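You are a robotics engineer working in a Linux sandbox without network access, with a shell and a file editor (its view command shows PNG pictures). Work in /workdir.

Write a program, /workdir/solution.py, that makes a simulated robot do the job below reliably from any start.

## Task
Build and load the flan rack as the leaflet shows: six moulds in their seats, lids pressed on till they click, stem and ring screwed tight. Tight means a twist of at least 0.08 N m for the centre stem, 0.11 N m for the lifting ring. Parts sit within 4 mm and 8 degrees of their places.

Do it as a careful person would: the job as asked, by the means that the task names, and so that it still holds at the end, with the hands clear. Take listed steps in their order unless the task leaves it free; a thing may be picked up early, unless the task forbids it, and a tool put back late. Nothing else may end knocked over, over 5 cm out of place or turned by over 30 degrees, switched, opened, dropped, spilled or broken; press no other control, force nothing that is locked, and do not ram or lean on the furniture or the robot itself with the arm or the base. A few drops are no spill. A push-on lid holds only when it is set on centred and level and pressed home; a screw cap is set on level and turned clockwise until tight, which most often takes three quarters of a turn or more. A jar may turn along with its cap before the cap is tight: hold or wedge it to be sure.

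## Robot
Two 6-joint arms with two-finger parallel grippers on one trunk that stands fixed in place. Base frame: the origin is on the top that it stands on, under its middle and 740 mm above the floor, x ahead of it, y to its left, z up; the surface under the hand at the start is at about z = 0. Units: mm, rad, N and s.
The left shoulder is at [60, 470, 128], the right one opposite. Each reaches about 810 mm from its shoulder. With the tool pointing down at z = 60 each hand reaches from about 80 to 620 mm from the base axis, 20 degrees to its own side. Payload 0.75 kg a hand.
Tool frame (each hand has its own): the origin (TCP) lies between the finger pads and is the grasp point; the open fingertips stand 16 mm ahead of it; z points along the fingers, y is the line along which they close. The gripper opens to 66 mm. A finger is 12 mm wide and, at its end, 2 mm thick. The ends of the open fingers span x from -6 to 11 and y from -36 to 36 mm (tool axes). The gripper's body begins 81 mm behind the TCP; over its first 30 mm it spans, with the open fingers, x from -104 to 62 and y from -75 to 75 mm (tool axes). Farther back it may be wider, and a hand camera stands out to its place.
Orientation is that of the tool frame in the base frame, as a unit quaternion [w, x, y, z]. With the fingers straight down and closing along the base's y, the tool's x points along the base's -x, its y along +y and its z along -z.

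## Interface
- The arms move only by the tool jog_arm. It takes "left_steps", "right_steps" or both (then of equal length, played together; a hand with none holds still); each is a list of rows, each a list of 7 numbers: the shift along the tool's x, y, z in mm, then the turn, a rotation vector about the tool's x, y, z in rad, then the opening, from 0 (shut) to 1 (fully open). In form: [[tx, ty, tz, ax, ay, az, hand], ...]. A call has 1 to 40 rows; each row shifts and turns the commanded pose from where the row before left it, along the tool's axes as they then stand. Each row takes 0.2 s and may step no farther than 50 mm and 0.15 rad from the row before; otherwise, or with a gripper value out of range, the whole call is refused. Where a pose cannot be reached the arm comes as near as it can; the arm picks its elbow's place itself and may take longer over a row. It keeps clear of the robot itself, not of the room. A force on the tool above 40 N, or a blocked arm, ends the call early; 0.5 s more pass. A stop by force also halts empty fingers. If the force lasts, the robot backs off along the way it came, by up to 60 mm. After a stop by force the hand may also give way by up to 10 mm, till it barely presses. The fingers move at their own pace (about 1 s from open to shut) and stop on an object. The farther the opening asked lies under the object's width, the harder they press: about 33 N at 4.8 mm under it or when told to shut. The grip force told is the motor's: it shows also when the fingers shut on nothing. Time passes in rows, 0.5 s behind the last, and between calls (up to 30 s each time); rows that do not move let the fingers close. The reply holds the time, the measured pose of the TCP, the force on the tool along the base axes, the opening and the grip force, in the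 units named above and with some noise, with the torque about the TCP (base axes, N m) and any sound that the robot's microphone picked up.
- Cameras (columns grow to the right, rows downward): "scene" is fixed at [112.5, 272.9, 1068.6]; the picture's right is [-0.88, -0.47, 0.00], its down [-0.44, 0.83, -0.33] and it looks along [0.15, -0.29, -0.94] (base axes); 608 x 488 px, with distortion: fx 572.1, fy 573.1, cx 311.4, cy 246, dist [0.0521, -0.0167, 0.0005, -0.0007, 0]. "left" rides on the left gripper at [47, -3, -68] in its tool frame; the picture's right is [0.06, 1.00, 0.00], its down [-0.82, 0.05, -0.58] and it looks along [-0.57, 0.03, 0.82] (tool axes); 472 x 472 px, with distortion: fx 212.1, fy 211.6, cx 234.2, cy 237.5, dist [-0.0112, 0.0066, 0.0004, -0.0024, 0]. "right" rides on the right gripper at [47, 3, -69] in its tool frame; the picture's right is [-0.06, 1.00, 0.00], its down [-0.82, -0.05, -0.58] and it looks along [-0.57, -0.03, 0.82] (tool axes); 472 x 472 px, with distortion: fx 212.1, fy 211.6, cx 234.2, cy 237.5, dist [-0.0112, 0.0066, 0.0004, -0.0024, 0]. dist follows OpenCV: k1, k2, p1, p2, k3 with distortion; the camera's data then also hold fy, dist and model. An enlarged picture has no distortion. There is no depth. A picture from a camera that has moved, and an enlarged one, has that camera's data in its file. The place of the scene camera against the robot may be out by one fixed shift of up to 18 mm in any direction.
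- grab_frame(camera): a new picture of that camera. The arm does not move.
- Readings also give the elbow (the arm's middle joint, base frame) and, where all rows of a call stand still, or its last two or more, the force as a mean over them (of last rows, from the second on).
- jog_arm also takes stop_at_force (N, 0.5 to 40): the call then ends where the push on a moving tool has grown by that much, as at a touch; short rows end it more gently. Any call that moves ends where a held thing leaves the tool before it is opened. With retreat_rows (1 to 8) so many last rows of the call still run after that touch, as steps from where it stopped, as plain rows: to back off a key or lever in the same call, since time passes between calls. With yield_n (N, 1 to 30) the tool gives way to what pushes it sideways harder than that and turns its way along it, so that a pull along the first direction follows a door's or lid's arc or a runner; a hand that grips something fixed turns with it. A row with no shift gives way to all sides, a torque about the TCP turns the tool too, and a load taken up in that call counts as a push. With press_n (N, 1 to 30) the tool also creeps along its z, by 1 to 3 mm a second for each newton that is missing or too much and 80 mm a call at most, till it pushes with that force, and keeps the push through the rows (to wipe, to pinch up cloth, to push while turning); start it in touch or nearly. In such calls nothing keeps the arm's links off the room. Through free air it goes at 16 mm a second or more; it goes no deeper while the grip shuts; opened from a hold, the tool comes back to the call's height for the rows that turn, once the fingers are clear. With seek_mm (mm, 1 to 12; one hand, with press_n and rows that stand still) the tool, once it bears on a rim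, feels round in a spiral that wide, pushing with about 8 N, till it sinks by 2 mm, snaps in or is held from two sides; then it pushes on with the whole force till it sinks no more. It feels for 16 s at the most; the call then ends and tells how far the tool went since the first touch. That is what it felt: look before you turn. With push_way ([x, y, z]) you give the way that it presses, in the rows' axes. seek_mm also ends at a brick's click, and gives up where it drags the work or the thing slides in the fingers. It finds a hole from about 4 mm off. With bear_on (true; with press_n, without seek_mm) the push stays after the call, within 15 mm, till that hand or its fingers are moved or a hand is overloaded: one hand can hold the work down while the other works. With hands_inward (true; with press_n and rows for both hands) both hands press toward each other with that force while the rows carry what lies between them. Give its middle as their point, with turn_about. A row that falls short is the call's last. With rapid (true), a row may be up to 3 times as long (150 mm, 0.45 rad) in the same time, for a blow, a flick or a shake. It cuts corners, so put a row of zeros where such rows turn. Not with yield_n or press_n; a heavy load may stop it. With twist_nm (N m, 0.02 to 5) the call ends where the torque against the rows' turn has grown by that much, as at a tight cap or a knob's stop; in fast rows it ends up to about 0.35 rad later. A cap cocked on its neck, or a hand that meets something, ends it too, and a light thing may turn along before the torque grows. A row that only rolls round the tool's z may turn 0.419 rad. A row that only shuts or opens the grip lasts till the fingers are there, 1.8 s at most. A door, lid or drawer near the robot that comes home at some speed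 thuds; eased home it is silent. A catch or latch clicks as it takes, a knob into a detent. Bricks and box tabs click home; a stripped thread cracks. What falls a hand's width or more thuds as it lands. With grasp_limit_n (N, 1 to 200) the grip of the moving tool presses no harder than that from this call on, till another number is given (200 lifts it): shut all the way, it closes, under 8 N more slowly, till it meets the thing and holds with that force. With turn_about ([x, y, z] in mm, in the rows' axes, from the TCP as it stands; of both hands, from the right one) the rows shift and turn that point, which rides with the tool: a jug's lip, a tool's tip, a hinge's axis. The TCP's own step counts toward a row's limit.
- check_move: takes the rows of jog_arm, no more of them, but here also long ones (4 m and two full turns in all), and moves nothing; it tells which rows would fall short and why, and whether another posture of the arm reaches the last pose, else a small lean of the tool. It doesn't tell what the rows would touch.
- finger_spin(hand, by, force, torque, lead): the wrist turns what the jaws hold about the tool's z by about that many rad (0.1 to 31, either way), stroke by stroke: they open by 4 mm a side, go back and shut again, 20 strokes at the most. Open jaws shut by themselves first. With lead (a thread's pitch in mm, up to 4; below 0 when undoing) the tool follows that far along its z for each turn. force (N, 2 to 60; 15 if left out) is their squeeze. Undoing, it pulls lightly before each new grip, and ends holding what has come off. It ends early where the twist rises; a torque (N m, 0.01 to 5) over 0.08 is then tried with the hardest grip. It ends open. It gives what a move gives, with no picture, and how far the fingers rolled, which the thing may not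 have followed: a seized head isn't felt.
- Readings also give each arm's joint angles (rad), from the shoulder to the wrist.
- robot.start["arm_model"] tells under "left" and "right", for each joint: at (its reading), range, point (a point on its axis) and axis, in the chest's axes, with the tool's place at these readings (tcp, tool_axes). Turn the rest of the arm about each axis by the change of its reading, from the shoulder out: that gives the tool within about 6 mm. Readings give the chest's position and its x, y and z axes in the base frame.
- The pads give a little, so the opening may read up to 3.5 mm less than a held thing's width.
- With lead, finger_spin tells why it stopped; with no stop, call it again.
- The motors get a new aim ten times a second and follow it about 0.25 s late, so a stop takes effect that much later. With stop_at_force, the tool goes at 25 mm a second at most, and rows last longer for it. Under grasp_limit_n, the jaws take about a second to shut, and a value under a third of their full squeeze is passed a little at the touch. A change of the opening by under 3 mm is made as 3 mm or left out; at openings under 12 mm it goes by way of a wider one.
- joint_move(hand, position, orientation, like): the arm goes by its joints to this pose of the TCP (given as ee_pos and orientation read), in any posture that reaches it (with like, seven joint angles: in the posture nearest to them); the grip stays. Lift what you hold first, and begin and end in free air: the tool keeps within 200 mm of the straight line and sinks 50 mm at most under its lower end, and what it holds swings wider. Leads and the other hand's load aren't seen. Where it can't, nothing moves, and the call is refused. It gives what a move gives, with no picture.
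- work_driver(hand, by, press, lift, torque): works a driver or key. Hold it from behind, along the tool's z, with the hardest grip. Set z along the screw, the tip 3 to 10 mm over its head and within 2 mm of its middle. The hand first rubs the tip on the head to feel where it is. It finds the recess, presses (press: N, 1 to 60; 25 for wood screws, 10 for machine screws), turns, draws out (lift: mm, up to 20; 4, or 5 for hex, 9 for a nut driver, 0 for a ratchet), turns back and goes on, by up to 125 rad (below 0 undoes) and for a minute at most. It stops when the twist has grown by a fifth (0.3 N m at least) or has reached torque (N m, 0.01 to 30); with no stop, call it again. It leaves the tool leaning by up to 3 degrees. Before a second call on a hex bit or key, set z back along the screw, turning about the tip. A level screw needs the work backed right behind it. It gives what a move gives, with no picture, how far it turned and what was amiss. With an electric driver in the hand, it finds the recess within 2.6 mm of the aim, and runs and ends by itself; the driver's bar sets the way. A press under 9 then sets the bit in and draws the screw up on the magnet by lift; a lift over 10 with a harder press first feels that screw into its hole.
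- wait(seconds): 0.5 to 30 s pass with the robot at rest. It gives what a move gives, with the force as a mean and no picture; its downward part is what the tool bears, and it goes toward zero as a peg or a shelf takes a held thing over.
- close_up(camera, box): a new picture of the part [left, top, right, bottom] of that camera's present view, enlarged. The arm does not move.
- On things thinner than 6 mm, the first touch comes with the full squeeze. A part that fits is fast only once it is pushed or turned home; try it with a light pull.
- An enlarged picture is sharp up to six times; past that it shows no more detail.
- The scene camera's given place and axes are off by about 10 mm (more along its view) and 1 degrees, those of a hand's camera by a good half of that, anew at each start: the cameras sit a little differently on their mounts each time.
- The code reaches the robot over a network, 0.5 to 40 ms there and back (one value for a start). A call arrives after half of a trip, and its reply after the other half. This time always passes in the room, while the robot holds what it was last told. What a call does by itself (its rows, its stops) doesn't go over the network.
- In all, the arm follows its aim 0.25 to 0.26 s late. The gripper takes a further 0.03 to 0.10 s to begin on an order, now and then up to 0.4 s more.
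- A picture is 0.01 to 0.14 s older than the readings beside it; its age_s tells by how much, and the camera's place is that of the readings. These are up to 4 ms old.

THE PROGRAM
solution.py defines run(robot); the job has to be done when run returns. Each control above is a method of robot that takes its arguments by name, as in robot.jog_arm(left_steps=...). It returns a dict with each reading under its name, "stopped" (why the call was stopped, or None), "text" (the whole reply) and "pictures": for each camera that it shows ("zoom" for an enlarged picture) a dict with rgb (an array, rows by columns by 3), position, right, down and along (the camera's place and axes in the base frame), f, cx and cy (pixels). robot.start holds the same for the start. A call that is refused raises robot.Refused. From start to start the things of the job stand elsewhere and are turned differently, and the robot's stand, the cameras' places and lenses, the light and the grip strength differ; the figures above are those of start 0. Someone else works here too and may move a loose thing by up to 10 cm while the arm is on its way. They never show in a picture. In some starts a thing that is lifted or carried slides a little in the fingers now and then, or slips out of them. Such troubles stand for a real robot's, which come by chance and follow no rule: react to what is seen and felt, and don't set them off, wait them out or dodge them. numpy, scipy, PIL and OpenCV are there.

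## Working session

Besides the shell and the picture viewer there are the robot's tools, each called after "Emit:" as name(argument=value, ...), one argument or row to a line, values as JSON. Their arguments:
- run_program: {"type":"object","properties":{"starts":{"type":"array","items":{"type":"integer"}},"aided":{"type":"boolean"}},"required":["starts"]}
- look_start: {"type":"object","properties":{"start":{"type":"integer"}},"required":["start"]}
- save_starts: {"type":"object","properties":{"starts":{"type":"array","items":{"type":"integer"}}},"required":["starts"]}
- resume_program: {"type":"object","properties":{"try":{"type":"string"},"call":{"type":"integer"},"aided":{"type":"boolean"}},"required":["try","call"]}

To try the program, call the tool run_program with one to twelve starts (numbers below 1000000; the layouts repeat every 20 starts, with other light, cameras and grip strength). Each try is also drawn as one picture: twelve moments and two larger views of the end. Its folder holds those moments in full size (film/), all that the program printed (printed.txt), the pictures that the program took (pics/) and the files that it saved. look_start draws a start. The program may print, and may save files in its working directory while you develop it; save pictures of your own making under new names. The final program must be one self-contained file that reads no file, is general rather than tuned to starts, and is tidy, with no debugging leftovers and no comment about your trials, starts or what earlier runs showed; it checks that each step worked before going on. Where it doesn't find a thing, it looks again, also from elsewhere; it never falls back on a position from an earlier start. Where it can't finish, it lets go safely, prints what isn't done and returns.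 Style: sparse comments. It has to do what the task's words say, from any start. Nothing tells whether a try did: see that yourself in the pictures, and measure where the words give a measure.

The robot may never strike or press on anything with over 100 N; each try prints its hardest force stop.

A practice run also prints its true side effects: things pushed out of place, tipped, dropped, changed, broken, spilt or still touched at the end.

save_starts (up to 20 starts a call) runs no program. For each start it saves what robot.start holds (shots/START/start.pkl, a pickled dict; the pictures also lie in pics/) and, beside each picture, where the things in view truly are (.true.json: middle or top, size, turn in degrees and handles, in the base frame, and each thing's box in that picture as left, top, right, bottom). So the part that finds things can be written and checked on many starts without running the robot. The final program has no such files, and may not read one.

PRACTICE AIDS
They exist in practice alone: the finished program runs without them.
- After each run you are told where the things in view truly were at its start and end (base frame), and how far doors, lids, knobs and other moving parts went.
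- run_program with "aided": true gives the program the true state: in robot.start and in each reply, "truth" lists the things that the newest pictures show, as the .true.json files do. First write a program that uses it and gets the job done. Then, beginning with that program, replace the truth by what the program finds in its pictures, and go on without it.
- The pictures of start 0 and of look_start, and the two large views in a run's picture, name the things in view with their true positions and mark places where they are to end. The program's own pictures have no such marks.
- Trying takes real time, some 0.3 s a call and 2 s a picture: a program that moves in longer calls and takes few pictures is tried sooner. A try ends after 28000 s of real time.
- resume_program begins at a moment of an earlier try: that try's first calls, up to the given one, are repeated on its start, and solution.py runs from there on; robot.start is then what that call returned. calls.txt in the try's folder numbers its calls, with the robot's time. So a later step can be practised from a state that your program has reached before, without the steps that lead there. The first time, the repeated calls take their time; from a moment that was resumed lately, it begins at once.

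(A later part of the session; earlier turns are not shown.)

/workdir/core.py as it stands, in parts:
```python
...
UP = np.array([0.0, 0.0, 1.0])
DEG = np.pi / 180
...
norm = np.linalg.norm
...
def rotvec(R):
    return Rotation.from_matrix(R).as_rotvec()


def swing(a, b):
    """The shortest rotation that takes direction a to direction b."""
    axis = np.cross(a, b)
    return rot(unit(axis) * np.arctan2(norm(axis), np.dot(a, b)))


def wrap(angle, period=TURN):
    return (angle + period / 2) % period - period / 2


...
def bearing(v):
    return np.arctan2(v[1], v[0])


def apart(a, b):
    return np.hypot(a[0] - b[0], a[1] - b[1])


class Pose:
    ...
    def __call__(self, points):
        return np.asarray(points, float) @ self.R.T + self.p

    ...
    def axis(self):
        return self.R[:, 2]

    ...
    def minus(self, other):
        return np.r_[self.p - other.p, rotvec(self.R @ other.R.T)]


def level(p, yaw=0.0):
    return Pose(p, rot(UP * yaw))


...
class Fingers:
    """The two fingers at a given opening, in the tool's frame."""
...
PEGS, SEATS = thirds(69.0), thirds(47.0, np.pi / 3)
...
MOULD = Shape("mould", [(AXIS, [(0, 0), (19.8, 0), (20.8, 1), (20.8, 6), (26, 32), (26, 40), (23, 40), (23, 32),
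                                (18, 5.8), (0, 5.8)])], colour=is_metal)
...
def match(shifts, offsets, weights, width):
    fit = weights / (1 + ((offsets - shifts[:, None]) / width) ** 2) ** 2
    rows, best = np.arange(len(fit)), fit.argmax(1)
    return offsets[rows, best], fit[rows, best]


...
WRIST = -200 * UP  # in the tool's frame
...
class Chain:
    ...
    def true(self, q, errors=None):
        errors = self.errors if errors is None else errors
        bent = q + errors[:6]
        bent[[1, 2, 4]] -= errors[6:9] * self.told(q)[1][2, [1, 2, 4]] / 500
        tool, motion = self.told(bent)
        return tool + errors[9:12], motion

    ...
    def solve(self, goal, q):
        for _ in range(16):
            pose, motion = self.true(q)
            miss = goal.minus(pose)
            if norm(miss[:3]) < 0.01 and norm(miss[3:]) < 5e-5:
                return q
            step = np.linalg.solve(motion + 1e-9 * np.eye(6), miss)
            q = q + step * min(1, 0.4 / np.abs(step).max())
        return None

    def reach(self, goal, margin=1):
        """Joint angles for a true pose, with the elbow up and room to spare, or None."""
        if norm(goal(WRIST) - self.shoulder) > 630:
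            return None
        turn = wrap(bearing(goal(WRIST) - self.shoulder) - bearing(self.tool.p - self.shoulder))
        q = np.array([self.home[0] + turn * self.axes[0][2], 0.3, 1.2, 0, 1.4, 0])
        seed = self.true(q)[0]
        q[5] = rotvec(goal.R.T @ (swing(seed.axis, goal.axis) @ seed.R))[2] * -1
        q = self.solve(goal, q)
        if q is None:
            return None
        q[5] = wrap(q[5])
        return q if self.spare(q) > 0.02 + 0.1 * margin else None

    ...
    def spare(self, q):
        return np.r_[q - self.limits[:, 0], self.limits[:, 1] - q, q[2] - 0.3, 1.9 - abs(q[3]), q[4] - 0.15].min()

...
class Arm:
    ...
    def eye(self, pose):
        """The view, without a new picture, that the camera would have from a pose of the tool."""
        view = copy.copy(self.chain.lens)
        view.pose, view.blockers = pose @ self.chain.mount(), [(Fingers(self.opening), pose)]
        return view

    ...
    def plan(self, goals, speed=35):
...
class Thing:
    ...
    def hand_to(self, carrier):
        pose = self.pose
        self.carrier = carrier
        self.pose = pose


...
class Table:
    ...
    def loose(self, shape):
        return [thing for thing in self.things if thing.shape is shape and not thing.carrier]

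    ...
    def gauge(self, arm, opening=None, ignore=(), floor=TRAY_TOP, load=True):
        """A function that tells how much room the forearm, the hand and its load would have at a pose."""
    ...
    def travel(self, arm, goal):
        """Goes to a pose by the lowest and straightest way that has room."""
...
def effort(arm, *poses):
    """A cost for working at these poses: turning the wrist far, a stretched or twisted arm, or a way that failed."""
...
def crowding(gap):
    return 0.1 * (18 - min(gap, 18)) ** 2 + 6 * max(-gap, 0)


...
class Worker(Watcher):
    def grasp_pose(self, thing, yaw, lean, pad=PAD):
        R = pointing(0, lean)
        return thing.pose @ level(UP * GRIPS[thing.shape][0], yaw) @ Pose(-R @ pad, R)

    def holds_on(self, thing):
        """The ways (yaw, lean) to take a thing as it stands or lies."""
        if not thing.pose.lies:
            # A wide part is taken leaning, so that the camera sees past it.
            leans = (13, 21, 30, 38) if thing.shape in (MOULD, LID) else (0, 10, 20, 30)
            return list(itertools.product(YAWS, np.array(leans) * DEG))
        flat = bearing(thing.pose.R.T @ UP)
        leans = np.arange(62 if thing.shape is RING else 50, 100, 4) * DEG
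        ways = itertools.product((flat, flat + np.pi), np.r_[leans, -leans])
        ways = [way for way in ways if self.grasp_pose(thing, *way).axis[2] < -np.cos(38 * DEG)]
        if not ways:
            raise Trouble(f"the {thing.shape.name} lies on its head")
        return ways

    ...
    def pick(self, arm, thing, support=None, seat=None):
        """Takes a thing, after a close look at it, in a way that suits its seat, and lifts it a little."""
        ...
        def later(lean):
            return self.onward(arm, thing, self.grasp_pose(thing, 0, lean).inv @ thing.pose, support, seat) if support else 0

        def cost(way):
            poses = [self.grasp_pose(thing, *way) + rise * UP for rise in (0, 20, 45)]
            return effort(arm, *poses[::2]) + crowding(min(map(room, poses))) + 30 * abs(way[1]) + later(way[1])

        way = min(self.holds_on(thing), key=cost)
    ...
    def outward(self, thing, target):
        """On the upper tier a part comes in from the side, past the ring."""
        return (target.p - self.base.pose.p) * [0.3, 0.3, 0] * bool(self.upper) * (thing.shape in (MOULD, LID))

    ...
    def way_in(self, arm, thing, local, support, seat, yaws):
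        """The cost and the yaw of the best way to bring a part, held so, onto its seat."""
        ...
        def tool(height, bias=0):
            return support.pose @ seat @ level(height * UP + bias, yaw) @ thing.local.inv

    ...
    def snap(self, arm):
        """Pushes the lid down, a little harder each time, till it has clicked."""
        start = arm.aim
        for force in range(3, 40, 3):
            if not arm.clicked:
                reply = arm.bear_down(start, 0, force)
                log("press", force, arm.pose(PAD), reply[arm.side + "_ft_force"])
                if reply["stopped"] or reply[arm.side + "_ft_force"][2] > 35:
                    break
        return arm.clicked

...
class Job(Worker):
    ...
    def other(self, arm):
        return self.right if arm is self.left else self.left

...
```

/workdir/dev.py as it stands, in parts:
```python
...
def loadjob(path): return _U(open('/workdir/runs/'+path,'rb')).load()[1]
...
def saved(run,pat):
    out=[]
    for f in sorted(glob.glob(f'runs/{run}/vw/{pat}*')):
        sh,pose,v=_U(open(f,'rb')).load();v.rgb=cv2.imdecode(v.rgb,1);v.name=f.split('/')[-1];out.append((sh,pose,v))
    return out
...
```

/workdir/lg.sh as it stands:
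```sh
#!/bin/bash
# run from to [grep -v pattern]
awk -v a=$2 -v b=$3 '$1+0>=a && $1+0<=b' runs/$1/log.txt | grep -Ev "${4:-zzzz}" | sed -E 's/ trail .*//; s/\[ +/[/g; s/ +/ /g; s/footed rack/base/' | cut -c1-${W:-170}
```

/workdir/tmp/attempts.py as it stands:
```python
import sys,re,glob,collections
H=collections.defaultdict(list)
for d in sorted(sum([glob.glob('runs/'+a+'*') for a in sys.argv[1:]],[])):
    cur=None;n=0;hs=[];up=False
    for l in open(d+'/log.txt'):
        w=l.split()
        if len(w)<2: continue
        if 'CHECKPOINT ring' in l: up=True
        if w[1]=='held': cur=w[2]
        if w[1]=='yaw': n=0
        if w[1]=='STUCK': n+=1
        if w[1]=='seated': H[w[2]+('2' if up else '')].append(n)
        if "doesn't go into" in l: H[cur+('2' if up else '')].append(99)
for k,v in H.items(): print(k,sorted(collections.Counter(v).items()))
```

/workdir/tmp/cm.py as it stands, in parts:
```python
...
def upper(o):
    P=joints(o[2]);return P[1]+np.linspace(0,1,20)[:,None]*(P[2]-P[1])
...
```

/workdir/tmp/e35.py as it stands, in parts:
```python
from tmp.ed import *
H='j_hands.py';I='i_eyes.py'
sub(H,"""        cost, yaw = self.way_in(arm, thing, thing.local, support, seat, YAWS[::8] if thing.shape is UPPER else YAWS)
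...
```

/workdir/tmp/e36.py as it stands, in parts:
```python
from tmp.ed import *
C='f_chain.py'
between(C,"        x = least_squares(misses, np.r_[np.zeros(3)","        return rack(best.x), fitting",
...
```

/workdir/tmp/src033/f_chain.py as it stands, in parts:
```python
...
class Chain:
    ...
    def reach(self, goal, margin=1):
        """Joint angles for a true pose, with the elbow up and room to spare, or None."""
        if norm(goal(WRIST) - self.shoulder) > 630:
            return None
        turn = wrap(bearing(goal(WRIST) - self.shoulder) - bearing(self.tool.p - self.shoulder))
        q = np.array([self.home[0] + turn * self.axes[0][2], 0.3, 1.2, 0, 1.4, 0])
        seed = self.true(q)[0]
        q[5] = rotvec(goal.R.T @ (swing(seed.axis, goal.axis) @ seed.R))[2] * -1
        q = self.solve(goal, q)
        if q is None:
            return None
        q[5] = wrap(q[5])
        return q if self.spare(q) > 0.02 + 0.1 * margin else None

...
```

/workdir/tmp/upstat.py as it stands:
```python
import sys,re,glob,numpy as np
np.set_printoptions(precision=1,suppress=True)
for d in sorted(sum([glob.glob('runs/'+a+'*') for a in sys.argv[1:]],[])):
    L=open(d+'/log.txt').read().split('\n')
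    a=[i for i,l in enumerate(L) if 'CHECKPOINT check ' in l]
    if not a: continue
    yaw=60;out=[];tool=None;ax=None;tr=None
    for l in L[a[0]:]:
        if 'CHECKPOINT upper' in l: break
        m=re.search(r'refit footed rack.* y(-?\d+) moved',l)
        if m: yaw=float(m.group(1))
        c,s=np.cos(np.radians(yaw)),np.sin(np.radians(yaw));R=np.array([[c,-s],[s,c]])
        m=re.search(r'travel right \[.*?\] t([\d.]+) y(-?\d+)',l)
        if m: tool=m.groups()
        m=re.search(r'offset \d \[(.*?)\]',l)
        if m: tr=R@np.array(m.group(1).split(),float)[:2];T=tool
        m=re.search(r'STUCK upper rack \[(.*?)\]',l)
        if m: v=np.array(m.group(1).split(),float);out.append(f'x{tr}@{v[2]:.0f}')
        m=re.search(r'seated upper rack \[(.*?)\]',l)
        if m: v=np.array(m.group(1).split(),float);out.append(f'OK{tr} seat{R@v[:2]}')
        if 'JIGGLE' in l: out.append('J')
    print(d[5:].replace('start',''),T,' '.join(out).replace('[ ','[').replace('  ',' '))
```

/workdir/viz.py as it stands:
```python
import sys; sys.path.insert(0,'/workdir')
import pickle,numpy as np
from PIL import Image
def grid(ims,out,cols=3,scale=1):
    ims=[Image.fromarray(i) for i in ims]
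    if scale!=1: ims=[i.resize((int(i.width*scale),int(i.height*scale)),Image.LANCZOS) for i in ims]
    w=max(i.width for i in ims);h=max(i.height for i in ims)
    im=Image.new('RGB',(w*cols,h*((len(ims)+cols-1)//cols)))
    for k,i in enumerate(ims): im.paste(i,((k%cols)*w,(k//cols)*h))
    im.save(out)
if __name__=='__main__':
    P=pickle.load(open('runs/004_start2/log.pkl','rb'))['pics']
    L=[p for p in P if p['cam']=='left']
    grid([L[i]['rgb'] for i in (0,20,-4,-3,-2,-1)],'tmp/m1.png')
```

```bash
cd /workdir; W=170 ./lg.sh 034_start300 738 800 'stands|sink' | cut -c1-165;  W=170 ./lg.sh 034_start300 944 958 | cut -c1-150; W=170 ./lg.sh 034_start306 382 395 | cut -c1-150
```

```text
 738 lift right [0.0 0.0 60.0] miss [0.6 1.5 -4.6]
 739 CHECKPOINT ring t=1181
 740 travel right [240.0 -340.0 215.0] t180.0 y0 miss [2.9 2.1 0.0] room 30 t=1189
 741 travel left [274.1 369.6 99.0] t150.0 y-1 miss [4.4 1.3 0.9] room 27 t=1192
 742 refit mould 0.60/434 [276.6 369.0 9.2] t0.3 y0 moved [-0.4 -0.4 -1.0] [0.1 -0.2 -0.0]
 743 lower left [273.6 369.1 77.0] miss [5.6 -4.7 8.2] [-2.6 -0.7 0.7]
 744 refit mould 0.59/431 [276.5 369.0 9.1] t0.3 y0 moved [-0.1 0.0 -0.1] [0.0 0.0 0.0]
 745 lower left [273.4 369.1 53.0] miss [0.1 0.9 -0.7] [0.5 -0.3 -0.2]
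 747 lift left [0.0 0.0 34.0] miss [-0.8 0.2 2.8]
 748 held mould 0.59/399 pad [2.8 -0.2 9.3] axis [-29.0 0.6] moved [0.2 -0.5 0.0] [0.3 -0.0 -0.7] open 51.3
 748 yaw 195.0 8.003169170164735
 748 TROUBLE Unreachable("the left arm can't get there")
 750 lift left [0.0 0.0 70.0] miss [-4.0 -0.2 0.9]
 751 travel left [195.4 63.8 236.6] t136.0 y-72 miss [1.5 7.4 -3.5] room 30 t=1212
 752 refit upper rack 0.62/603 [215.5 -1.3 84.6] t0.1 y179 moved [-0.1 0.6 0.1] [-0.1 0.1 -0.2]
 752 yaw 195.0 8.160760287283681
 752 TROUBLE Unreachable("the left arm can't get there")
 754 lift left [0.0 0.0 2.6] miss [-5.2 4.2 -4.2]
 755 travel left [353.9 59.5 79.4] t149.6 y-89 miss [0.8 -2.3 4.3] room 30 t=1221
 756 lower left [353.9 59.5 61.4] miss [-8.4 -2.7 2.8] [0.4 1.1 -0.9]
 757 lower left [353.9 59.5 46.4] miss [-0.3 -1.0 0.1] [-0.2 0.0 -0.4]
 763 lift left [0.0 0.0 60.0] miss [0.1 1.6 -3.0]
 764 travel left [215.2 4.1 227.6] t172.0 y-72 miss [1.4 3.9 -1.1] room 23 t=1236
 765 refit upper rack 0.60/679 [215.5 -1.5 84.9] t0.1 y179 moved [0.1 -0.3 0.4] [-0.1 0.0 -0.0]
 766 travel left [353.5 58.4 89.3] t149.5 y-90 miss [1.3 -2.1 4.9] room 28 t=1241
 767 refit mould 0.50/435 [353.6 54.5 1.0] t0.4 y-90 moved [0.1 -0.6 0.6] [0.2 0.3 -0.0]
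 768 lower left [353.8 57.6 68.9] miss [-0.0 0.3 -0.1] [0.1 0.0 0.2]
 769 refit mould 0.50/430 [353.8 54.5 1.1] t0.4 y-90 moved [0.2 -0.0 0.1] [0.0 -0.0 0.0]
 770 lower left [353.9 57.6 45.0] miss [0.1 -0.6 1.1] [-0.1 -0.3 -0.4]
 772 lift left [0.0 0.0 34.0] miss [0.7 1.2 -4.4]
 773 held mould 0.52/398 pad [3.7 -0.2 10.2] axis [-28.7 0.3] moved [0.4 -0.4 0.0] [0.2 0.0 -0.3] open 51.3
 773 yaw 195.0 10.396941734262645
 774 travel left [182.2 -54.3 171.5] t150.0 y15 miss [1.5 -0.5 3.9] room 24 t=1259
 775 held mould 0.53/398 pad [3.7 -0.2 10.2] axis [-28.8 0.4] moved [0.1 -0.0 0.0] [-0.0 0.1 -0.2] open 51.3
 776 refit upper rack 0.55/472 [215.0 -1.7 84.9] t0.1 y179 moved [-0.5 -0.1 0.4] [-0.1 -0.0 0.0]
 776 TROUBLE Unreachable("the left arm can't get there")
 778 lift left [0.0 0.0 59.6] miss [1.5 -1.1 -29.7]
 778 TROUBLE Unreachable("the left arm can't get there")
 780 lift left [0.0 0.0 39.8] miss [1.5 -1.4 -38.8]
 781 travel left [261.7 269.3 90.9] t149.9 y61 miss [2.4 -3.7 3.3] room 30 t=1275
 782 lower left [261.7 269.3 72.9] miss [2.5 -0.9 -0.6] [-0.7 -0.4 -0.5]
 783 lower left [261.7 269.3 57.9] miss [0.1 -0.6 0.5] [0.0 -0.1 -0.2]
 790 lift left [0.0 0.0 60.0] miss [-1.6 -0.4 1.7]
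 791 travel left [212.1 2.9 227.8] t172.0 y-42 miss [3.9 2.4 -0.7] room 23 t=1293
 792 refit upper rack 0.62/691 [215.2 -1.7 84.9] t0.1 y179 moved [0.1 -0.0 0.4] [-0.1 0.0 -0.0]
 793 travel left [262.0 268.1 97.6] t149.5 y73 miss [2.7 -4.1 3.0] room 28 t=1300
 794 refit mould 0.60/435 [263.3 270.8 9.6] t0.2 y60 moved [0.1 -0.3 1.0] [-0.3 0.4 0.0]
 795 lower left [262.4 268.0 77.5] miss [0.7 -0.7 0.6] [-0.1 -0.0 -0.1]
 796 refit mould 0.61/432 [263.3 270.9 9.4] t0.2 y60 moved [-0.1 0.0 -0.3] [-0.0 -0.0 0.0]
 797 lower left [262.3 268.1 53.3] miss [-0.9 -0.4 0.3] [0.2 -0.2 0.1]
 799 lift left [0.0 0.0 34.0] miss [-1.2 -0.7 -1.1]
 800 held mould 0.55/391 pad [1.9 -0.2 10.0] axis [-28.9 0.0] moved [0.0 -0.3 0.1] [0.1 0.0 0.1] open 49.8
 800 yaw 165.0 15.807597989122993
 944 sink 3.4 0.9 2.5 3
 945 press 3 [261.1 -5.1 142.3] [0.4, -2.2, 4.0]
 946 press 6 [261.1 -5.2 142.3] [1.2, 0.8, 8.8]
 947 press 9 [261.2 -5.2 142.2] [2.3, 3.7, 14.8]
 948 press 12 [261.1 -5.3 142.2] [2.7, 1.0, 13.4]
 949 press 15 [261.1 -5.4 142.1] [3.3, 3.4, 19.1]
 950 press 18 [261.1 -5.4 141.9] [4.4, 5.2, 24.2]
 951 press 21 [261.2 -5.4 141.8] [3.4, 5.8, 26.5]
 952 press 24 [261.1 -5.5 141.6] [4.5, 4.7, 29.0]
 953 press 27 [261.1 -5.6 141.6] [1.3, -1.1, 28.6]
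 954 press 30 [261.2 -5.6 141.5] [2.8, 3.9, 34.8]
 955 > jog_arm {} [260.8, -9.9, 152.9] [-0.9, 1.2, 2.5] [-0.11, 0.06, -0.05] 12.6 stops so far: 1, the hardest at 40 N | stopped in row 2 (right hand)
 955 press 33 [261.3 -5.4 141.7] [-0.9, 1.2, 2.5]
 955 STUCK lid [0.8 1.2 0.3]
 956 > jog_arm {} [260.7, -10.2, 153.5] [-0.4, -0.5, -1.0] [0.12, -0.1, 0.1] 12.6 stops so far: 1, the hardest at 40 N
 957 > jog_arm {} [259.6, -9.5, 179.7] [-0.6, -2.8, -4.0] [0.09, -0.11, -0.01] 12.6 stops so far: 1, the hardest at 40 N
 957 lift right [0.0 0.0 23.1] miss [-1.1 0.7 3.2]
 958 held lid 0.50/156 pad [3.0 1.2 10.3] axis [-11.8 0.2] moved [-0.2 0.1 -0.1] [-0.2 -0.6 0.1] open 12.6
 382 sink 3.0 3.0 2.5 3
 383 sink 3.0 2.6 2.5 6
 384 press 3 [192.3 36.7 70.7] [0.2, -1.2, 11.5]
 385 press 6 [192.1 36.9 70.7] [0.1, 5.3, 16.1]
 386 press 9 [192.1 36.9 70.6] [-0.2, 4.7, 18.9]
 387 press 12 [192.2 36.6 70.6] [-0.6, -1.9, 18.2]
 388 press 15 [192.2 36.5 70.4] [0.1, -1.6, 21.5]
 389 press 18 [192.2 36.5 70.2] [0.6, 3.4, 27.4]
 390 press 21 [192.6 36.3 69.9] [1.0, 7.8, 33.3]
 391 press 24 [192.6 36.2 69.9] [-1.3, -7.6, 28.7]
 392 > jog_arm {} [189.1, 27.1, 79.7] [0.2, -0.8, 3.2] [0.0, -0.04, 0.01] 12.6 stops so far: 1, the hardest at 40 N | stopped in row 2 (right hand): t
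 392 press 27 [192.7 36.1 70.2] [0.2, -0.8, 3.2]
 392 STUCK lid [1.6 -1.0 2.0]
 393 > jog_arm {} [188.7, 25.6, 80.3] [3.1, 12.1, 3.4] [-0.01, 0.01, 0.06] 12.6 stops so far: 1, the hardest at 40 N
 394 > jog_arm {} [188.1, 23.5, 106.9] [0.5, 0.5, -3.7] [0.11, -0.03, -0.07] 12.6 stops so far: 1, the hardest at 40 N
 394 lift right [0.0 0.0 21.4] miss [-0.5 -2.1 5.2]
 395 held lid SLID 0.44/189 pad [2.7 -0.4 9.6] axis [-24.1 -0.7] moved [1.7 0.5 -0.5] [0.0 8.9 4.1] open 12.6
```

```bash
cd /workdir; grep -c "out of reach" runs/03*/log.txt | grep -v ":0"; python3 - <<'E'
import glob,re,collections
C=collections.Counter();F=[]
for f in sorted(glob.glob('runs/03[2-4]*/log.txt')):
    L=[l for l in open(f) if re.match(r'\s*\d+ (press|seated lid|STUCK lid)',l)]
    for a,b in zip(L,L[1:]):
        if ' press ' in a and ' press ' not in b:
            w=a.split();C[b.split()[1],int(w[2])]+=1
            if b.split()[1]=='seated':F.append(float(w[-1].rstrip(']')))
print(sorted(C.items()));import numpy as np;print(np.percentile(F,[50,90,99,100]))
E
python3 - <<'E'
from dev import *
import core
j=loadjob('034_start311/ck_ring.pkl');arm=j.left
m=min(j.loose(MOULD),key=lambda t:apart(t.pose.p,(228,477)))
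sh,pose,v=saved('034_start311','0722_fit_mould')[0];m.pose=pose
room=j.gauge(arm,66,ignore=[m],floor=-30)
flat=bearing(m.pose.R.T@UP)
for way in j.holds_on(m):
    g=j.grasp_pose(m,*way)
    print(np.round(np.array(way)/DEG),g.p,round(g.tilt/DEG),[round(room(g+r*UP),1) for r in (0,10,20,45)],round(effort(arm,g,g+45*UP),1))
for roll in (-25,25):
  for lean in (50,-50,58,-58):
    g=j.grasp_pose(m,flat+roll*DEG,lean*DEG);print(roll,lean,g.p,round(g.tilt/DEG),[round(room(g+r*UP),1) for r in (0,10,20,45)],round(effort(arm,g,g+45*UP),1))
E
```

```text
runs/030_start121/log.txt:1
runs/034_start311/log.txt:14
[(('STUCK', 24), 4), (('STUCK', 27), 3), (('STUCK', 30), 3), (('STUCK', 33), 1), (('STUCK', 36), 1), (('seated', 3), 6), (('seated', 6), 18), (('seated', 9), 38), (('seated', 12), 36), (('seated', 15), 47), (('seated', 18), 33), (('seated', 21), 6), (('seated', 24), 5), (('seated', 27), 1)]
[17.85  22.31  26.131 31.2  ]
[ 89. -50.] [219.09 498.57  45.56] 149 [np.float64(-3.8), np.float64(-0.4), np.float64(3.1), np.float64(12.3)] 4.7
[ 89. -54.] [219.16 497.88  45.74] 153 [np.float64(-4.0), np.float64(-0.4), np.float64(3.2), np.float64(12.4)] 4.6
[ 89. -58.] [219.23 497.18  45.88] 157 [np.float64(-4.0), np.float64(-0.4), np.float64(3.3), np.float64(12.6)] 4.4
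[ 89. -62.] [219.3  496.46  45.96] 161 [np.float64(-4.4), np.float64(-0.6), np.float64(3.2), np.float64(12.7)] 4.2
[ 89. -66.] [219.37 495.75  46.  ] 165 [np.float64(-4.6), np.float64(-0.7), np.float64(3.1), np.float64(12.8)] 3.9
[ 89. -70.] [219.44 495.03  45.98] 169 [np.float64(-4.8), np.float64(-0.8), np.float64(3.1), np.float64(12.9)] 3.6
[ 89. -74.] [219.51 494.32  45.92] 173 [np.float64(-4.9), np.float64(-1.0), np.float64(3.0), np.float64(12.9)] 3.3
[ 89. -78.] [219.58 493.61  45.8 ] 177 [np.float64(-5.3), np.float64(-1.3), np.float64(2.7), np.float64(12.7)] 3.0
[ 89. -82.] [219.65 492.92  45.64] 179 [np.float64(-5.6), np.float64(-1.6), np.float64(2.4), np.float64(12.4)] 2.6
[ 89. -86.] [219.72 492.23  45.43] 175 [np.float64(-5.7), np.float64(-1.8), np.float64(2.2), np.float64(12.2)] 2.6
[ 89. -90.] [219.78 491.57  45.16] 171 [np.float64(-5.9), np.float64(-1.9), np.float64(2.0), np.float64(11.9)] 2.6
[ 89. -94.] [219.84 490.92  44.86] 167 [np.float64(-6.5), np.float64(-2.6), np.float64(1.9), np.float64(11.6)] 2.6
[ 89. -98.] [219.91 490.29  44.51] 163 [np.float64(-6.8), np.float64(-3.0), np.float64(0.9), np.float64(11.4)] 2.6
[269.  50.] [218.67 502.85  43.  ] 149 [np.float64(-3.7), np.float64(-0.4), np.float64(3.1), np.float64(11.7)] 1.1
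[269.  54.] [218.72 502.32  43.49] 153 [np.float64(-3.9), np.float64(-0.4), np.float64(3.2), np.float64(12.1)] 1.1
[269.  58.] [218.78 501.76  43.94] 157 [np.float64(-4.0), np.float64(-0.4), np.float64(3.3), np.float64(12.5)] 1.1
[269.  62.] [218.84 501.18  44.35] 161 [np.float64(-4.2), np.float64(-0.5), np.float64(3.2), np.float64(12.7)] 1.1
[269.  66.] [218.9  500.56  44.72] 165 [np.float64(-4.5), np.float64(-0.7), np.float64(3.1), np.float64(12.8)] 1.1
[269.  70.] [218.96 499.92  45.05] 169 [np.float64(-4.7), np.float64(-0.8), np.float64(3.1), np.float64(12.9)] 1.1
[269.  74.] [219.02 499.26  45.32] 173 [np.float64(-4.8), np.float64(-0.9), np.float64(3.1), np.float64(13.0)] 1.1
[269.  78.] [219.09 498.58  45.56] 177 [np.float64(-5.2), np.float64(-1.2), np.float64(2.8), np.float64(12.8)] 1.1
[269.  82.] [219.16 497.89  45.74] 179 [np.float64(-5.5), np.float64(-1.5), np.float64(2.5), np.float64(12.5)] 1.1
[269.  86.] [219.23 497.19  45.88] 175 [np.float64(-5.7), np.float64(-1.7), np.float64(2.3), np.float64(12.3)] 1.4
[269.  90.] [219.3  496.48  45.96] 171 [np.float64(-5.9), np.float64(-1.9), np.float64(2.1), np.float64(12.0)] 1.8
[269.  94.] [219.37 495.76  46.  ] 167 [np.float64(-6.3), np.float64(-2.0), np.float64(1.9), np.float64(11.8)] 2.1
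[269.  98.] [219.44 495.05  45.98] 163 [np.float64(-6.7), np.float64(-2.8), np.float64(1.8), np.float64(11.5)] 2.4
-25 50 [221.04 504.93  31.61] 54 [np.float64(-151.1), np.float64(-141.1), np.float64(-131.1), np.float64(-106.1)] inf
-25 -50 [215.18 498.33  44.7 ] 142 [np.float64(-6.8), np.float64(-7.6), np.float64(-6.8), np.float64(3.6)] inf
-25 58 [221.58 504.23  30.47] 48 [np.float64(-171.3), np.float64(-161.3), np.float64(-151.3), np.float64(-126.3)] inf
-25 -58 [215.09 496.92  44.97] 147 [np.float64(-6.5), np.float64(-7.1), np.float64(-7.6), np.float64(0.7)] inf
25 50 [215.95 504.43  31.61] 54 [np.float64(-151.1), np.float64(-141.1), np.float64(-131.1), np.float64(-106.1)] inf
25 -50 [222.98 499.09  44.7 ] 142 [np.float64(13.0), np.float64(13.1), np.float64(13.6), np.float64(18.0)] 3.9
25 58 [215.56 503.63  30.47] 48 [np.float64(-171.3), np.float64(-161.3), np.float64(-151.3), np.float64(-126.3)] inf
25 -58 [223.34 497.73  44.97] 147 [np.float64(13.6), np.float64(13.8), np.float64(14.0), np.float64(17.2)] 3.6
```

```bash
cd /workdir; python3 - <<'E'
from dev import *
import core
j=loadjob('034_start300/ck_ring.pkl');arm=j.left
sh,pose,v=saved('034_start300','0748_held_mould')[0];tool=v.blockers[0][1]
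m=min(j.loose(MOULD),key=lambda t:apart(t.pose.p,(276,369)))
arm.q=arm.chain.reach(tool);arm.aim=arm.q;arm.held=m;m.pose=pose;m.hand_to(arm);arm.opening=51
for seat in SEATS:
    S=Pose(seat+5*UP);print('seat',j.upper.pose(S.p))
seat=Pose(min(SEATS,key=lambda s:j.upper.pose(s)[1])+5*UP)
out=j.outward(m,j.upper.pose@seat)
for yaw in np.arange(135,240,15)*DEG:
    c,_=j.way_in(arm,m,m.local,j.upper,seat,[yaw])
    home=j.upper.pose@seat@level(0*UP,yaw)@m.local.inv
    P=[home,home+25*UP,home+37*UP+out,home+50*UP+out]
    Q=[arm.chain.reach(p) for p in P]
    print(round(yaw/DEG),round(c,1),[None if q is None else (round(q[2],2),round(norm(p(WRIST)-arm.chain.shoulder))) for q,p in zip(Q,P)],arm.plan([P[2]]) is not None)
E
```

```text
seat [191.51 -42.28  89.6 ]
seat [262.56  -2.54  89.6 ]
seat [192.62  39.12  89.6 ]
135 117.7 [(np.float64(1.53), 476), (np.float64(1.48), 486), (np.float64(1.39), 501), (np.float64(1.36), 506)] True
150 116.6 [(np.float64(1.43), 493), (np.float64(1.38), 503), (np.float64(1.28), 518), (np.float64(1.25), 524)] True
165 64.6 [(np.float64(1.3), 516), (np.float64(1.24), 525), (np.float64(1.14), 540), (np.float64(1.1), 546)] True
180 13.5 [(np.float64(1.13), 541), (np.float64(1.07), 550), (np.float64(0.94), 565), (np.float64(0.89), 570)] True
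195 6.7 [(np.float64(0.92), 567), (np.float64(0.84), 575), (np.float64(0.66), 590), (np.float64(0.58), 595)] True
210 inf [(np.float64(0.64), 591), None, None, None] False
225 inf [None, None, None, None] False
```

```bash
cd /workdir; cat > tmp/reachtest.py <<'E'
from dev import *
import core,time
j=loadjob('034_start300/ck_ring.pkl');rng=np.random.default_rng(0)
for arm in (j.left,j.right):
    ch=arm.chain;n=bad=0;B=[];t=0
    while n<1500:
        q=rng.uniform([-2,-.5,.45,-1,.3,-2.9],[2,1.6,2.3,1,2.4,2.9]);p=ch.true(q)[0]
        if ch.spare(q)<.13 or p.axis[2]>-.7 or not 20<p.p[2]<260 or not 50<p.p[0]<600 or abs(p.p[1]-ch.shoulder[1]*.5)>350: continue
        n+=1;t0=time.time();r=ch.reach(p);t+=time.time()-t0
        if r is None: bad+=1;B.append(q)
    print(arm.side,bad,n,f'{t/n*1000:.1f}ms');print(np.array(B)[:8])
print(ch.limits.T)
E
python3 -m tmp.reachtest; python3 - <<'E'
from dev import *
import core
j=loadjob('034_start300/ck_ring.pkl');arm=j.left
for name in ('0748','0775'):
    sh,pose,v=saved('034_start300',name+'_held_mould')[0];tool=v.blockers[0][1]
    m=arm.held or min(j.loose(MOULD),key=lambda t:apart(t.pose.p,(276,369)))
    arm.q=arm.chain.reach(tool,0);print(tool.p,arm.q);arm.aim=arm.q;arm.held=m;m.hand_to(None);m.pose=pose;m.hand_to(arm);arm.opening=51
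    seat=Pose(min(SEATS,key=lambda s:j.upper.pose(s)[1])+5*UP)
    out=j.outward(m,j.upper.pose@seat)
    home=j.upper.pose@seat@level(0*UP,195*DEG)@m.local.inv
    arm.move=lambda way:print('way',way and len(way))
    j.travel(arm,home+37*UP+out)
    print([arm.chain.reach(home+h*UP+out,0) is not None for h in range(0,60,3)])
E
```

```text
left 5 1500 2.2ms
[[ 1.05  0.96  0.61 -0.43  1.74 -1.42]
 [ 0.13  0.56  0.88  0.55  1.8   1.53]
 [-0.44  0.62  0.66  0.62  1.93  1.68]
 [ 0.16  0.71  0.55  0.53  1.67  1.3 ]
 [ 0.52  0.96  0.55  0.56  1.3   1.41]]
right 0 1500 1.6ms
[]
[[-3.05 -1.82  0.03 -3.05 -1.83 -3.05]
 [ 3.05  1.22  3.11  3.05  2.2   3.05]]
[273.4  369.53  89.53] [ 0.73 -0.56  2.67 -0.52  0.67  1.15]
way 28
[True, True, True, True, True, True, True, True, False, False, False, True, True, True, True, True, True, True, True, False]
[184.17 -54.98 175.59] [ 1.52  0.77  0.65 -0.49  1.77  1.69]
way 2
[True, True, True, True, True, True, True, False, False, False, True, True, True, True, True, True, True, True, False, False]
```

```bash
cd /workdir; python3 - <<'E'
from tmp.ed import *
sub('f_chain.py','''        if norm(goal(WRIST) - self.shoulder) > 630:
            return None
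        turn = wrap(bearing(goal(WRIST) - self.shoulder) - bearing(self.tool.p - self.shoulder))
        q = np.array([self.home[0] + turn * self.axes[0][2], 0.3, 1.2, 0, 1.4, 0])
''','''        wrist = goal(WRIST) - self.shoulder
        if norm(wrist) > 630:
            return None
        turn = wrap(bearing(wrist) - bearing(self.tool.p - self.shoulder))
        bend = np.interp(norm(wrist), (300, 480, 600), (2.2, 1.5, 0.7))
        q = np.array([self.home[0] + turn * self.axes[0][2], 1.1 - 0.6 * bend, bend, 0, 2 - 0.4 * bend, 0])
''')
sub('f_chain.py','''            q = q + step * min(1, 0.4 / np.abs(step).max())
''','''            q = q + step * min(1, 0.4 / np.abs(step).max())
            q[2] = max(q[2], 0.15)
''')
sub('j_hands.py','''        ways = itertools.product((flat, flat + np.pi), np.r_[leans, -leans])
''','''        # Only a thick part leaves room for one finger to go lower than the other.
        rolls = np.array((0, 12, -12, 24, -24) if thing.shape is MOULD else (0,)) * DEG
        ways = itertools.product(np.r_[flat + rolls, flat + np.pi + rolls], np.r_[leans, -leans])
''')
sub('j_hands.py','''            return effort(arm, *poses[::2]) + crowding(min(map(room, poses))) + 30 * abs(way[1]) + later(way[1])
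''','''            slant = 30 * abs(way[1]) + 20 * abs(poses[0].R[2, 1])
            return effort(arm, *poses[::2]) + crowding(min(map(room, poses))) + slant + later(way[1])
''')
sub('j_hands.py','''reply[arm.side + "_ft_force"][2] > 35:''','''reply[arm.side + "_ft_force"][2] > (36 if arm.setbacks else 32):''')
E
./build.sh; sed -i 's/while n<1500/while n<4000/' tmp/reachtest.py; python3 -m tmp.reachtest; python3 - <<'E'
from dev import *
import core,time
j=loadjob('034_start311/ck_ring.pkl');arm=j.left
m=min(j.loose(MOULD),key=lambda t:apart(t.pose.p,(228,477)))
sh,pose,v=saved('034_start311','0722_fit_mould')[0];m.pose=pose
class Stop(Exception):pass
def tr(arm,g): print(g.p,g.tilt/DEG,np.arcsin(g.R[2,1])/DEG,j.gauge(arm,66,ignore=[m],floor=-30)(g+-45*UP),Pose.__call__(g+-45*UP,np.vstack(Fingers(66).sides))[:,2].min());raise Stop
j.travel=tr
t=time.time()
try:j.pick(arm,m,j.upper,Pose(SEATS[0]+5*UP))
except Stop:print(time.time()-t)
E
```

```text
left 16 4000 2.2ms
[[ 1.25  0.72  0.55  0.55  1.9  -2.49]
 [ 0.47  0.74  0.55  0.49  1.53 -2.  ]
 [ 1.16  0.92  0.58 -0.7   1.87 -0.52]
 [ 1.15  0.93  0.56 -0.39  1.72  2.32]
 [ 0.08  0.57  0.92  0.81  1.48 -2.37]
 [ 0.27  0.51  0.96 -0.71  1.79 -1.21]
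 [ 0.32  0.74  0.62  0.5   1.88 -2.32]
 [ 1.41  1.    0.53  0.47  1.8  -1.69]]
right 0 4000 1.5ms
[]
[[-3.05 -1.82  0.03 -3.05 -1.83 -3.05]
 [ 3.05  1.22  3.11  3.05  2.2   3.05]]
[221.11 503.17  87.48] 142.50930954545515 23.673288390110894 12.325965739873105 15.967255036471688
0.9423837661743164
```

```bash
cd /workdir; python3 - <<'E'
from dev import *
j=loadjob('034_start300/ck_ring.pkl');ch=j.left.chain
print(ch.points,ch.axes,ch.home,ch.tool.p,sep='\n')
for q0 in ([1.25,.72,.55,.55,1.9,-2.49],[.08,.57,.92,.81,1.48,-2.37],[1.52,.8,.58,-.49,1.77,1.69]):
    goal=ch.true(np.array(q0))[0];print(q0,norm(goal(WRIST)-ch.shoulder),ch.reach(goal))
    _s=ch.solve
    def solve(goal,q):
        for i in range(20):
            pose,motion=ch.true(q);miss=goal.minus(pose);print('  ',q,round(norm(miss[:3]),3),round(norm(miss[3:]),5))
            if norm(miss[:3])<.01 and norm(miss[3:])<5e-5: return q
            step=np.linalg.solve(motion+1e-9*np.eye(6),miss);q=q+step*min(1,.4/np.abs(step).max());q[2]=max(q[2],.15)
    ch.solve=solve;ch.reach(goal);del ch.solve
E
```

```text
[[ 60.1 470.   80.1]
 [ 60.1 470.  128.1]
 [181.6 297.3 349.4]
 [293.9 137.7 393.2]
 [350.   57.9 415.1]
 [348.4  59.9 310.3]]
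[[ 0.    0.   -1.  ]
 [ 0.82  0.58  0.  ]
 [ 0.82  0.58  0.  ]
 [-0.56  0.8  -0.22]
 [ 0.82  0.58 -0.  ]
 [ 0.02 -0.02  1.  ]]
[0.96 0.57 0.78 0.   1.82 0.95]
[347.   61.6 215.4]
[1.25, 0.72, 0.55, 0.55, 1.9, -2.49] 596.7172724055011 None
   [1.25 0.67 0.72 0.   1.71 2.66] 110.901 1.08851
   [1.26 0.82 0.39 0.17 2.03 3.06] 68.711 0.70487
   [1.25 0.97 0.15 0.38 2.23 3.46] 50.818 0.40218
   [1.24 1.01 0.15 0.61 2.22 3.86] 41.385 0.22205
   [1.24 1.18 0.15 0.7  2.35 4.01] 112.082 0.5364
   [1.24 1.31 0.15 0.8  2.45 4.16] 160.258 0.80637
   [1.24 1.42 0.15 0.92 2.54 4.32] 194.879 1.04384
   [1.24 1.5  0.15 1.06 2.6  4.49] 214.674 1.22809
   [1.24 1.48 0.15 1.13 2.6  4.57] 203.592 1.25149
   [1.24 1.21 0.17 0.78 2.47 4.17] 124.211 0.75876
   [1.24 1.   0.15 0.65 2.25 3.99] 38.03 0.26931
   [1.25 1.17 0.15 0.72 2.35 4.11] 105.692 0.56434
   [1.25 1.28 0.15 0.81 2.43 4.22] 147.856 0.78905
   [1.25 1.37 0.15 0.9  2.5  4.34] 176.073 0.97605
   [1.25 1.41 0.15 0.98 2.54 4.44] 186.317 1.08661
   [1.25 1.3  0.15 0.92 2.5  4.36] 146.876 0.91251
   [1.25 0.99 0.15 0.59 2.28 3.96] 42.279 0.28917
   [1.25 1.16 0.15 0.69 2.38 4.08] 103.681 0.56399
   [1.25 1.26 0.15 0.78 2.44 4.18] 139.785 0.75712
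   [1.25 1.33 0.15 0.86 2.49 4.29] 162.657 0.91077
[0.08, 0.57, 0.92, 0.81, 1.48, -2.37] 566.7491174012479 None
   [0.08 0.55 0.92 0.   1.63 2.37] 156.591 1.7111
   [0.08 0.73 0.57 0.2  1.95 2.77] 118.221 1.29956
   [0.07 0.87 0.29 0.42 2.11 3.17] 90.695 0.96691
   [0.05 0.94 0.17 0.65 2.11 3.57] 61.084 0.64044
   [0.05 1.14 0.15 0.74 2.26 3.74] 116.351 0.66536
   [0.05 1.32 0.15 0.88 2.37 3.96] 179.385 0.85253
   [0.05 1.48 0.15 1.05 2.47 4.2 ] 234.444 1.12523
   [0.04 1.65 0.15 1.27 2.54 4.48] 281.818 1.42595
   [0.04 1.81 0.15 1.54 2.58 4.8 ] 323.26 1.73741
   [0.04 1.97 0.15 1.83 2.57 5.15] 360.977 2.05437
   [0.03 2.12 0.15 2.09 2.52 5.46] 398.471 2.36879
   [0.03 2.26 0.15 2.28 2.42 5.69] 439.993 2.66668
   [0.02 2.4  0.15 2.39 2.31 5.84] 488.594 2.94428
   [0.02 2.55 0.15 2.46 2.19 5.95] 546.583 3.06715
   [0.02 2.74 0.15 2.57 2.04 6.13] 633.732 2.65719
   [0.02 2.94 0.15 2.64 1.86 6.27] 731.622 2.25732
   [0.05 3.14 0.15 2.7  1.69 6.39] 836.096 1.86802
   [0.05 3.34 0.15 2.71 1.5  6.49] 941.529 1.49188
   [0.04 3.53 0.15 2.7  1.32 6.59] 1042.178 1.13528
   [0.04 3.73 0.15 2.68 1.14 6.69] 1133.093 0.82086
[1.52, 0.8, 0.58, -0.49, 1.77, 1.69] 595.0369262444783 [ 1.52  0.8   0.58 -0.49  1.77  1.69]
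   [ 1.52  0.66  0.73  0.    1.71 -1.79] 91.517 2.71956
   [ 1.5   0.79  0.51 -0.01  1.9  -2.19] 79.269 2.33714
   [ 1.49  0.98  0.15 -0.06  2.15 -2.59] 69.94 1.96773
   [ 1.49  0.79  0.55 -0.06  1.96 -2.64] 71.919 1.89331
   [ 1.5   0.95  0.26 -0.15  2.15 -3.04] 62.773 1.53871
   [ 1.5   1.15  0.15 -0.22  2.35 -3.23] 103.207 1.37567
   [ 1.51  0.94  0.55 -0.22  2.14 -3.29] 104.364 1.26821
   [ 1.53  1.01  0.37 -0.39  2.2  -3.69] 78.774 0.94718
   [ 1.55  1.02  0.27 -0.53  2.15 -4.09] 49.744 0.6098
   [ 1.55  0.79  0.67 -0.5   1.85 -4.29] 34.318 0.27334
   [ 1.53  0.79  0.6  -0.51  1.76 -4.59] 2.337 0.02361
   [ 1.52  0.8   0.58 -0.49  1.77 -4.59] 0.042 0.0002
   [ 1.52  0.8   0.58 -0.49  1.77 -4.59] 0.0 0.0
```

```bash
cd /workdir; cp tmp/src033/f_chain.py src/f_chain.py; python3 - <<'E'
from tmp.ed import *
sub('f_chain.py','seed.R))[2] * -1','seed.R))[2]')
E
./build.sh; sed -i 's/abs(p.p\[1\]-ch.shoulder\[1\]\*.5)>350/abs(p.p[1]-ch.shoulder[1]*.5)>400/; s/\[-2,-.5,.45,-1,.3,-2.9\],\[2,1.6,2.3,1,2.4,2.9\]/[-2.5,-1.2,.42,-1.5,.27,-2.9],[2.5,1.6,2.9,1.5,2.4,2.9]/' tmp/reachtest.py; python3 -m tmp.reachtest
```

```text
left 29 4000 1.8ms
[[-2.2  -1.09  2.79 -0.13  1.97 -2.87]
 [-2.46 -1.07  2.34  0.59  2.03 -2.51]
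 [-2.21 -0.97  2.76  0.52  1.13  1.28]
 [-2.34 -1.    2.89  0.16  1.75 -2.58]
 [-2.31 -0.99  2.46  0.69  2.04 -2.5 ]
 [-2.45 -0.9   2.48  0.66  1.99 -1.73]
 [-2.37 -1.15  2.41  0.61  1.96  1.13]
 [-2.19 -0.33  2.8   0.67  1.01  1.1 ]]
right 7 4000 2.4ms
[[ 1.18  0.94  0.5   0.66  1.48 -1.86]
 [ 0.47  0.76  0.67 -0.77  1.86  1.98]
 [ 0.55  1.    0.52  0.59  2.    1.13]
 [ 0.5   0.93  0.58  0.65  1.91 -1.58]
 [ 1.36  0.77  0.65  0.56  1.77  1.37]
 [ 1.84  0.71  0.79 -0.74  2.01  1.98]
 [ 0.38  0.82  0.5   0.41  1.97 -1.92]]
[[-3.05 -1.82  0.03 -3.05 -1.83 -3.05]
 [ 3.05  1.22  3.11  3.05  2.2   3.05]]
```

```bash
cd /workdir; python3 - <<'E'
from tmp.ed import *
sub('f_chain.py','q[5] = rotvec(goal.R.T @ (swing(seed.axis, goal.axis) @ seed.R))[2]','q[5] = -rotvec(goal.R.T @ (swing(seed.axis, goal.axis) @ seed.R))[2] * (self.axes[5] @ self.tool.axis)')
E
./build.sh; sed -i 's/\[-2.5,-1.2,.42/[-2,-1.2,.42/' tmp/reachtest.py; echo 'print(j.left.chain.axes,j.right.chain.axes,sep="\n")' >> tmp/reachtest.py; python3 -m tmp.reachtest
```

```text
left 0 4000 1.9ms
[]
right 0 4000 2.0ms
[]
[[-3.05 -1.82  0.03 -3.05 -1.83 -3.05]
 [ 3.05  1.22  3.11  3.05  2.2   3.05]]
[[ 0.    0.   -1.  ]
 [ 0.82  0.58  0.  ]
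 [ 0.82  0.58  0.  ]
 [-0.56  0.8  -0.22]
 [ 0.82  0.58 -0.  ]
 [ 0.02 -0.02  1.  ]]
[[ 0.    0.    1.  ]
 [-0.6   0.8   0.  ]
 [-0.6   0.8   0.  ]
 [ 0.78  0.59  0.19]
 [-0.6   0.8   0.  ]
 [-0.02 -0.01 -1.  ]]
```

```bash
cd /workdir; python3 tmp/upstat.py 034; python3 tmp/attempts.py 034 | tail -15; for s in 301 307 310; do echo == $s; grep -h "STUCK\|TROUBLE\| offset " runs/034_start$s/log.txt | grep -B14 -A4 "TROUBLE.*doesn't go" | cut -c1-90 | head -24; done
```

```text
034_300 ('179.6', '137') OK[-0.1 -0. ] seat[0.2 -0.8]
034_301 ('170.3', '123') OK[-0.3 -0.4] seat[0.5 -1.5]
034_302 ('179.8', '45') OK[-0.3 0.1] seat[-0.1 -1.9]
034_303 ('179.7', '42') x[0.3 0.4]@59 x[-0.3 -0.3]@58 x[-3.7 1.2]@69 J J J J J J x[-1. -0.8]@12 OK[-0.2 0.7] seat[-0.4 -1.5]
034_304 ('179.8', '117') OK[0.1 0.1] seat[-0. -1.3]
034_305 ('170.2', '122') x[-0.9 0.6]@58 x[-0.9 -0.4]@58 OK[1.3 -0.4] seat[1.3 0.1]
034_306 ('170.5', '107') x[-0.  0.9]@58 OK[-0.2 -1.6] seat[-0.8 -1.7]
034_307 ('179.8', '-106') OK[0.1 -0.3] seat[0.6 -0.8]
034_308 ('170.4', '-17') x[0. -0.1]@57 x[-0.7 -0.6]@67 x[1.2 -1.1]@58 x[-1.  0.6]@58 x[-0.9 -1.5]@58 x[0.1 0.3]@57 J J J J J J x[0.2 0.1]@49 OK[0.7 -1.4] seat[0.4 0.5]
034_309 ('179.9', '-60') x[0.1 -0.2]@58 J J J J J J x[-0.4 1.9]@17 OK[0.6 0.3] seat[0.2 -1. ]
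034_310 ('170.5', '120') OK[-0.2 -0.5] seat[-0.3 -0.9]
034_311 ('179.9', '21') OK[-0.8 -0.3] seat[-0.9 -1.6]
stem [(0, 12)]
mould [(0, 36)]
lid [(0, 30), (1, 4), (2, 1), (4, 1)]
pillar [(0, 35), (1, 1)]
upper [(0, 9), (1, 2), (2, 1), (99, 3)]
sleeve [(0, 7), (1, 5), (99, 2)]
ring [(0, 11), (1, 1)]
mould2 [(0, 32), (1, 1), (6, 1)]
lid2 [(0, 25), (1, 4), (3, 1), (4, 1), (6, 2), (99, 1)]
== 301
 155 offset 0 [-0.5 -0.2 11.3] [0.0 0.0 0.0]
 240 offset 0 [0.7 0.2 9.4] [0.0 0.0 0.0]
 263 offset 1 [0.6 0.1 8.6] [0.0 0.0 0.0]
 285 offset 0 [-0.3  0.2  8.3] [0.0 0.0 0.0]
 309 offset 1 [0.1 0.3 8.1] [0.0 0.0 0.0]
 337 offset 1 [-0.7 -0.1  7.2] [0.0 0.0 0.0]
 362 offset 1 [-0.5 -0.2  7.8] [0.0 0.0 0.0]
 390 offset 1 [-0.2 -0.6 17.7] [0.0 0.0 0.0]
 412 offset 0 [ 0.6  0.4 19.2] [0.0 0.0 0.0]
 437 offset 2 [-0.4 -0.1 20.8] [0.0 0.0 0.0]
 467 offset 1 [-0.5  0.0 66.9] [0.0 0.0 0.0]
 534 offset 1 [-0.0 -0.7 40.2] [0.0 0.0 0.0]
 550 STUCK sleeve [-0.5  0.7  3.5]
 550 TROUBLE Trouble("the sleeve doesn't go into its place")
 561 offset 0 [ 0.1  0.6 39.5] [0.0 0.0 0.0]
 606 offset 0 [ 0.0 -0.4 11.3] [0.0 0.0 0.0]
 610 STUCK ring [ 0.4 -0.4  6.5]
 616 offset 1 [-1.0  0.7 10.6] [-0.7  0.8  0.0]
== 307
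 241 offset 0 [-0.2  1.2  9.0] [0.0 0.0 0.0]
 263 offset 0 [-0.6  0.5  8.4] [0.0 0.0 0.0]
 272 TROUBLE Trouble('the mould is not where it was')
 310 offset 0 [-0.1  0.7  9.4] [0.0 0.0 0.0]
 338 offset 3 [-0.6 -0.2  7.2] [0.0 0.0 0.0]
 365 offset 1 [-0.2  0.0  7.7] [0.0 0.0 0.0]
 392 offset 1 [-0.2  0.4 11.5] [0.0 0.0 0.0]
 417 offset 0 [-0.4 -0.6 17.1] [0.0 0.0 0.0]
 443 offset 3 [ 0.0  0.2 20.0] [0.0 0.0 0.0]
 466 offset 0 [-0.2 -0.4 17.2] [0.0 0.0 0.0]
 491 TROUBLE Trouble('the right arm was stopped: stopped in row 4 (right hand): the held t
 533 offset 2 [-0.1  0.3 64.9] [0.0 0.0 0.0]
 588 offset 2 [ 0.3  0.7 39.4] [0.0 0.0 0.0]
 602 STUCK sleeve [-0.1  0.1  3.7]
 602 TROUBLE Trouble("the sleeve doesn't go into its place")
 614 offset 1 [-0.1  0.1 40.4] [0.0 0.0 0.0]
 651 offset 2 [-0.3  0.1 12.5] [0.0 0.0 0.0]
 786 offset 1 [-0.8 -0.6 10.0] [0.0 0.0 0.0]
 809 offset 0 [-0.0 -1.2  9.5] [0.0 0.0 0.0]
== 310
 908 offset 0 [-0.8 -0.2  9.7] [-1.2 -0.1  0.0]
 912 STUCK lid [-2.0  0.5  4.7]
 920 offset 3 [ 0.0 -2.5  8.1] [ 0.8 -2.1  0.0]
 924 STUCK lid [ 3.1 -2.5  4.1]
 932 offset 3 [-1.5 -2.4  7.7] [-1.7 -1.5  0.0]
 936 STUCK lid [-1.9 -1.8  4.8]
 942 offset 1 [ 1.6  0.9 10.1] [1.7 0.7 0.0]
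 946 STUCK lid [1.5 1.4 4.7]
 952 offset 1 [ 0.9 -0.7  6.1] [ 0.8 -1.3  0.0]
 956 STUCK lid [ 1.3 -1.8  4.0]
 962 offset 1 [-1.3  1.4  9.7] [-1.7  1.6  0.0]
 966 STUCK lid [-1.2  1.0  4.5]
 974 offset 3 [-0.4 -1.2  6.8] [-0.8 -1.3  0.0]
 978 STUCK lid [ 0.7 -1.7  4.1]
 980 TROUBLE Trouble("the lid doesn't go into its place")
 991 offset 0 [-0.1 -0.1 11.3] [0.0 0.0 0.0]
1020 offset 1 [0.6 0.0 8.7] [0.0 0.0 0.0]
```

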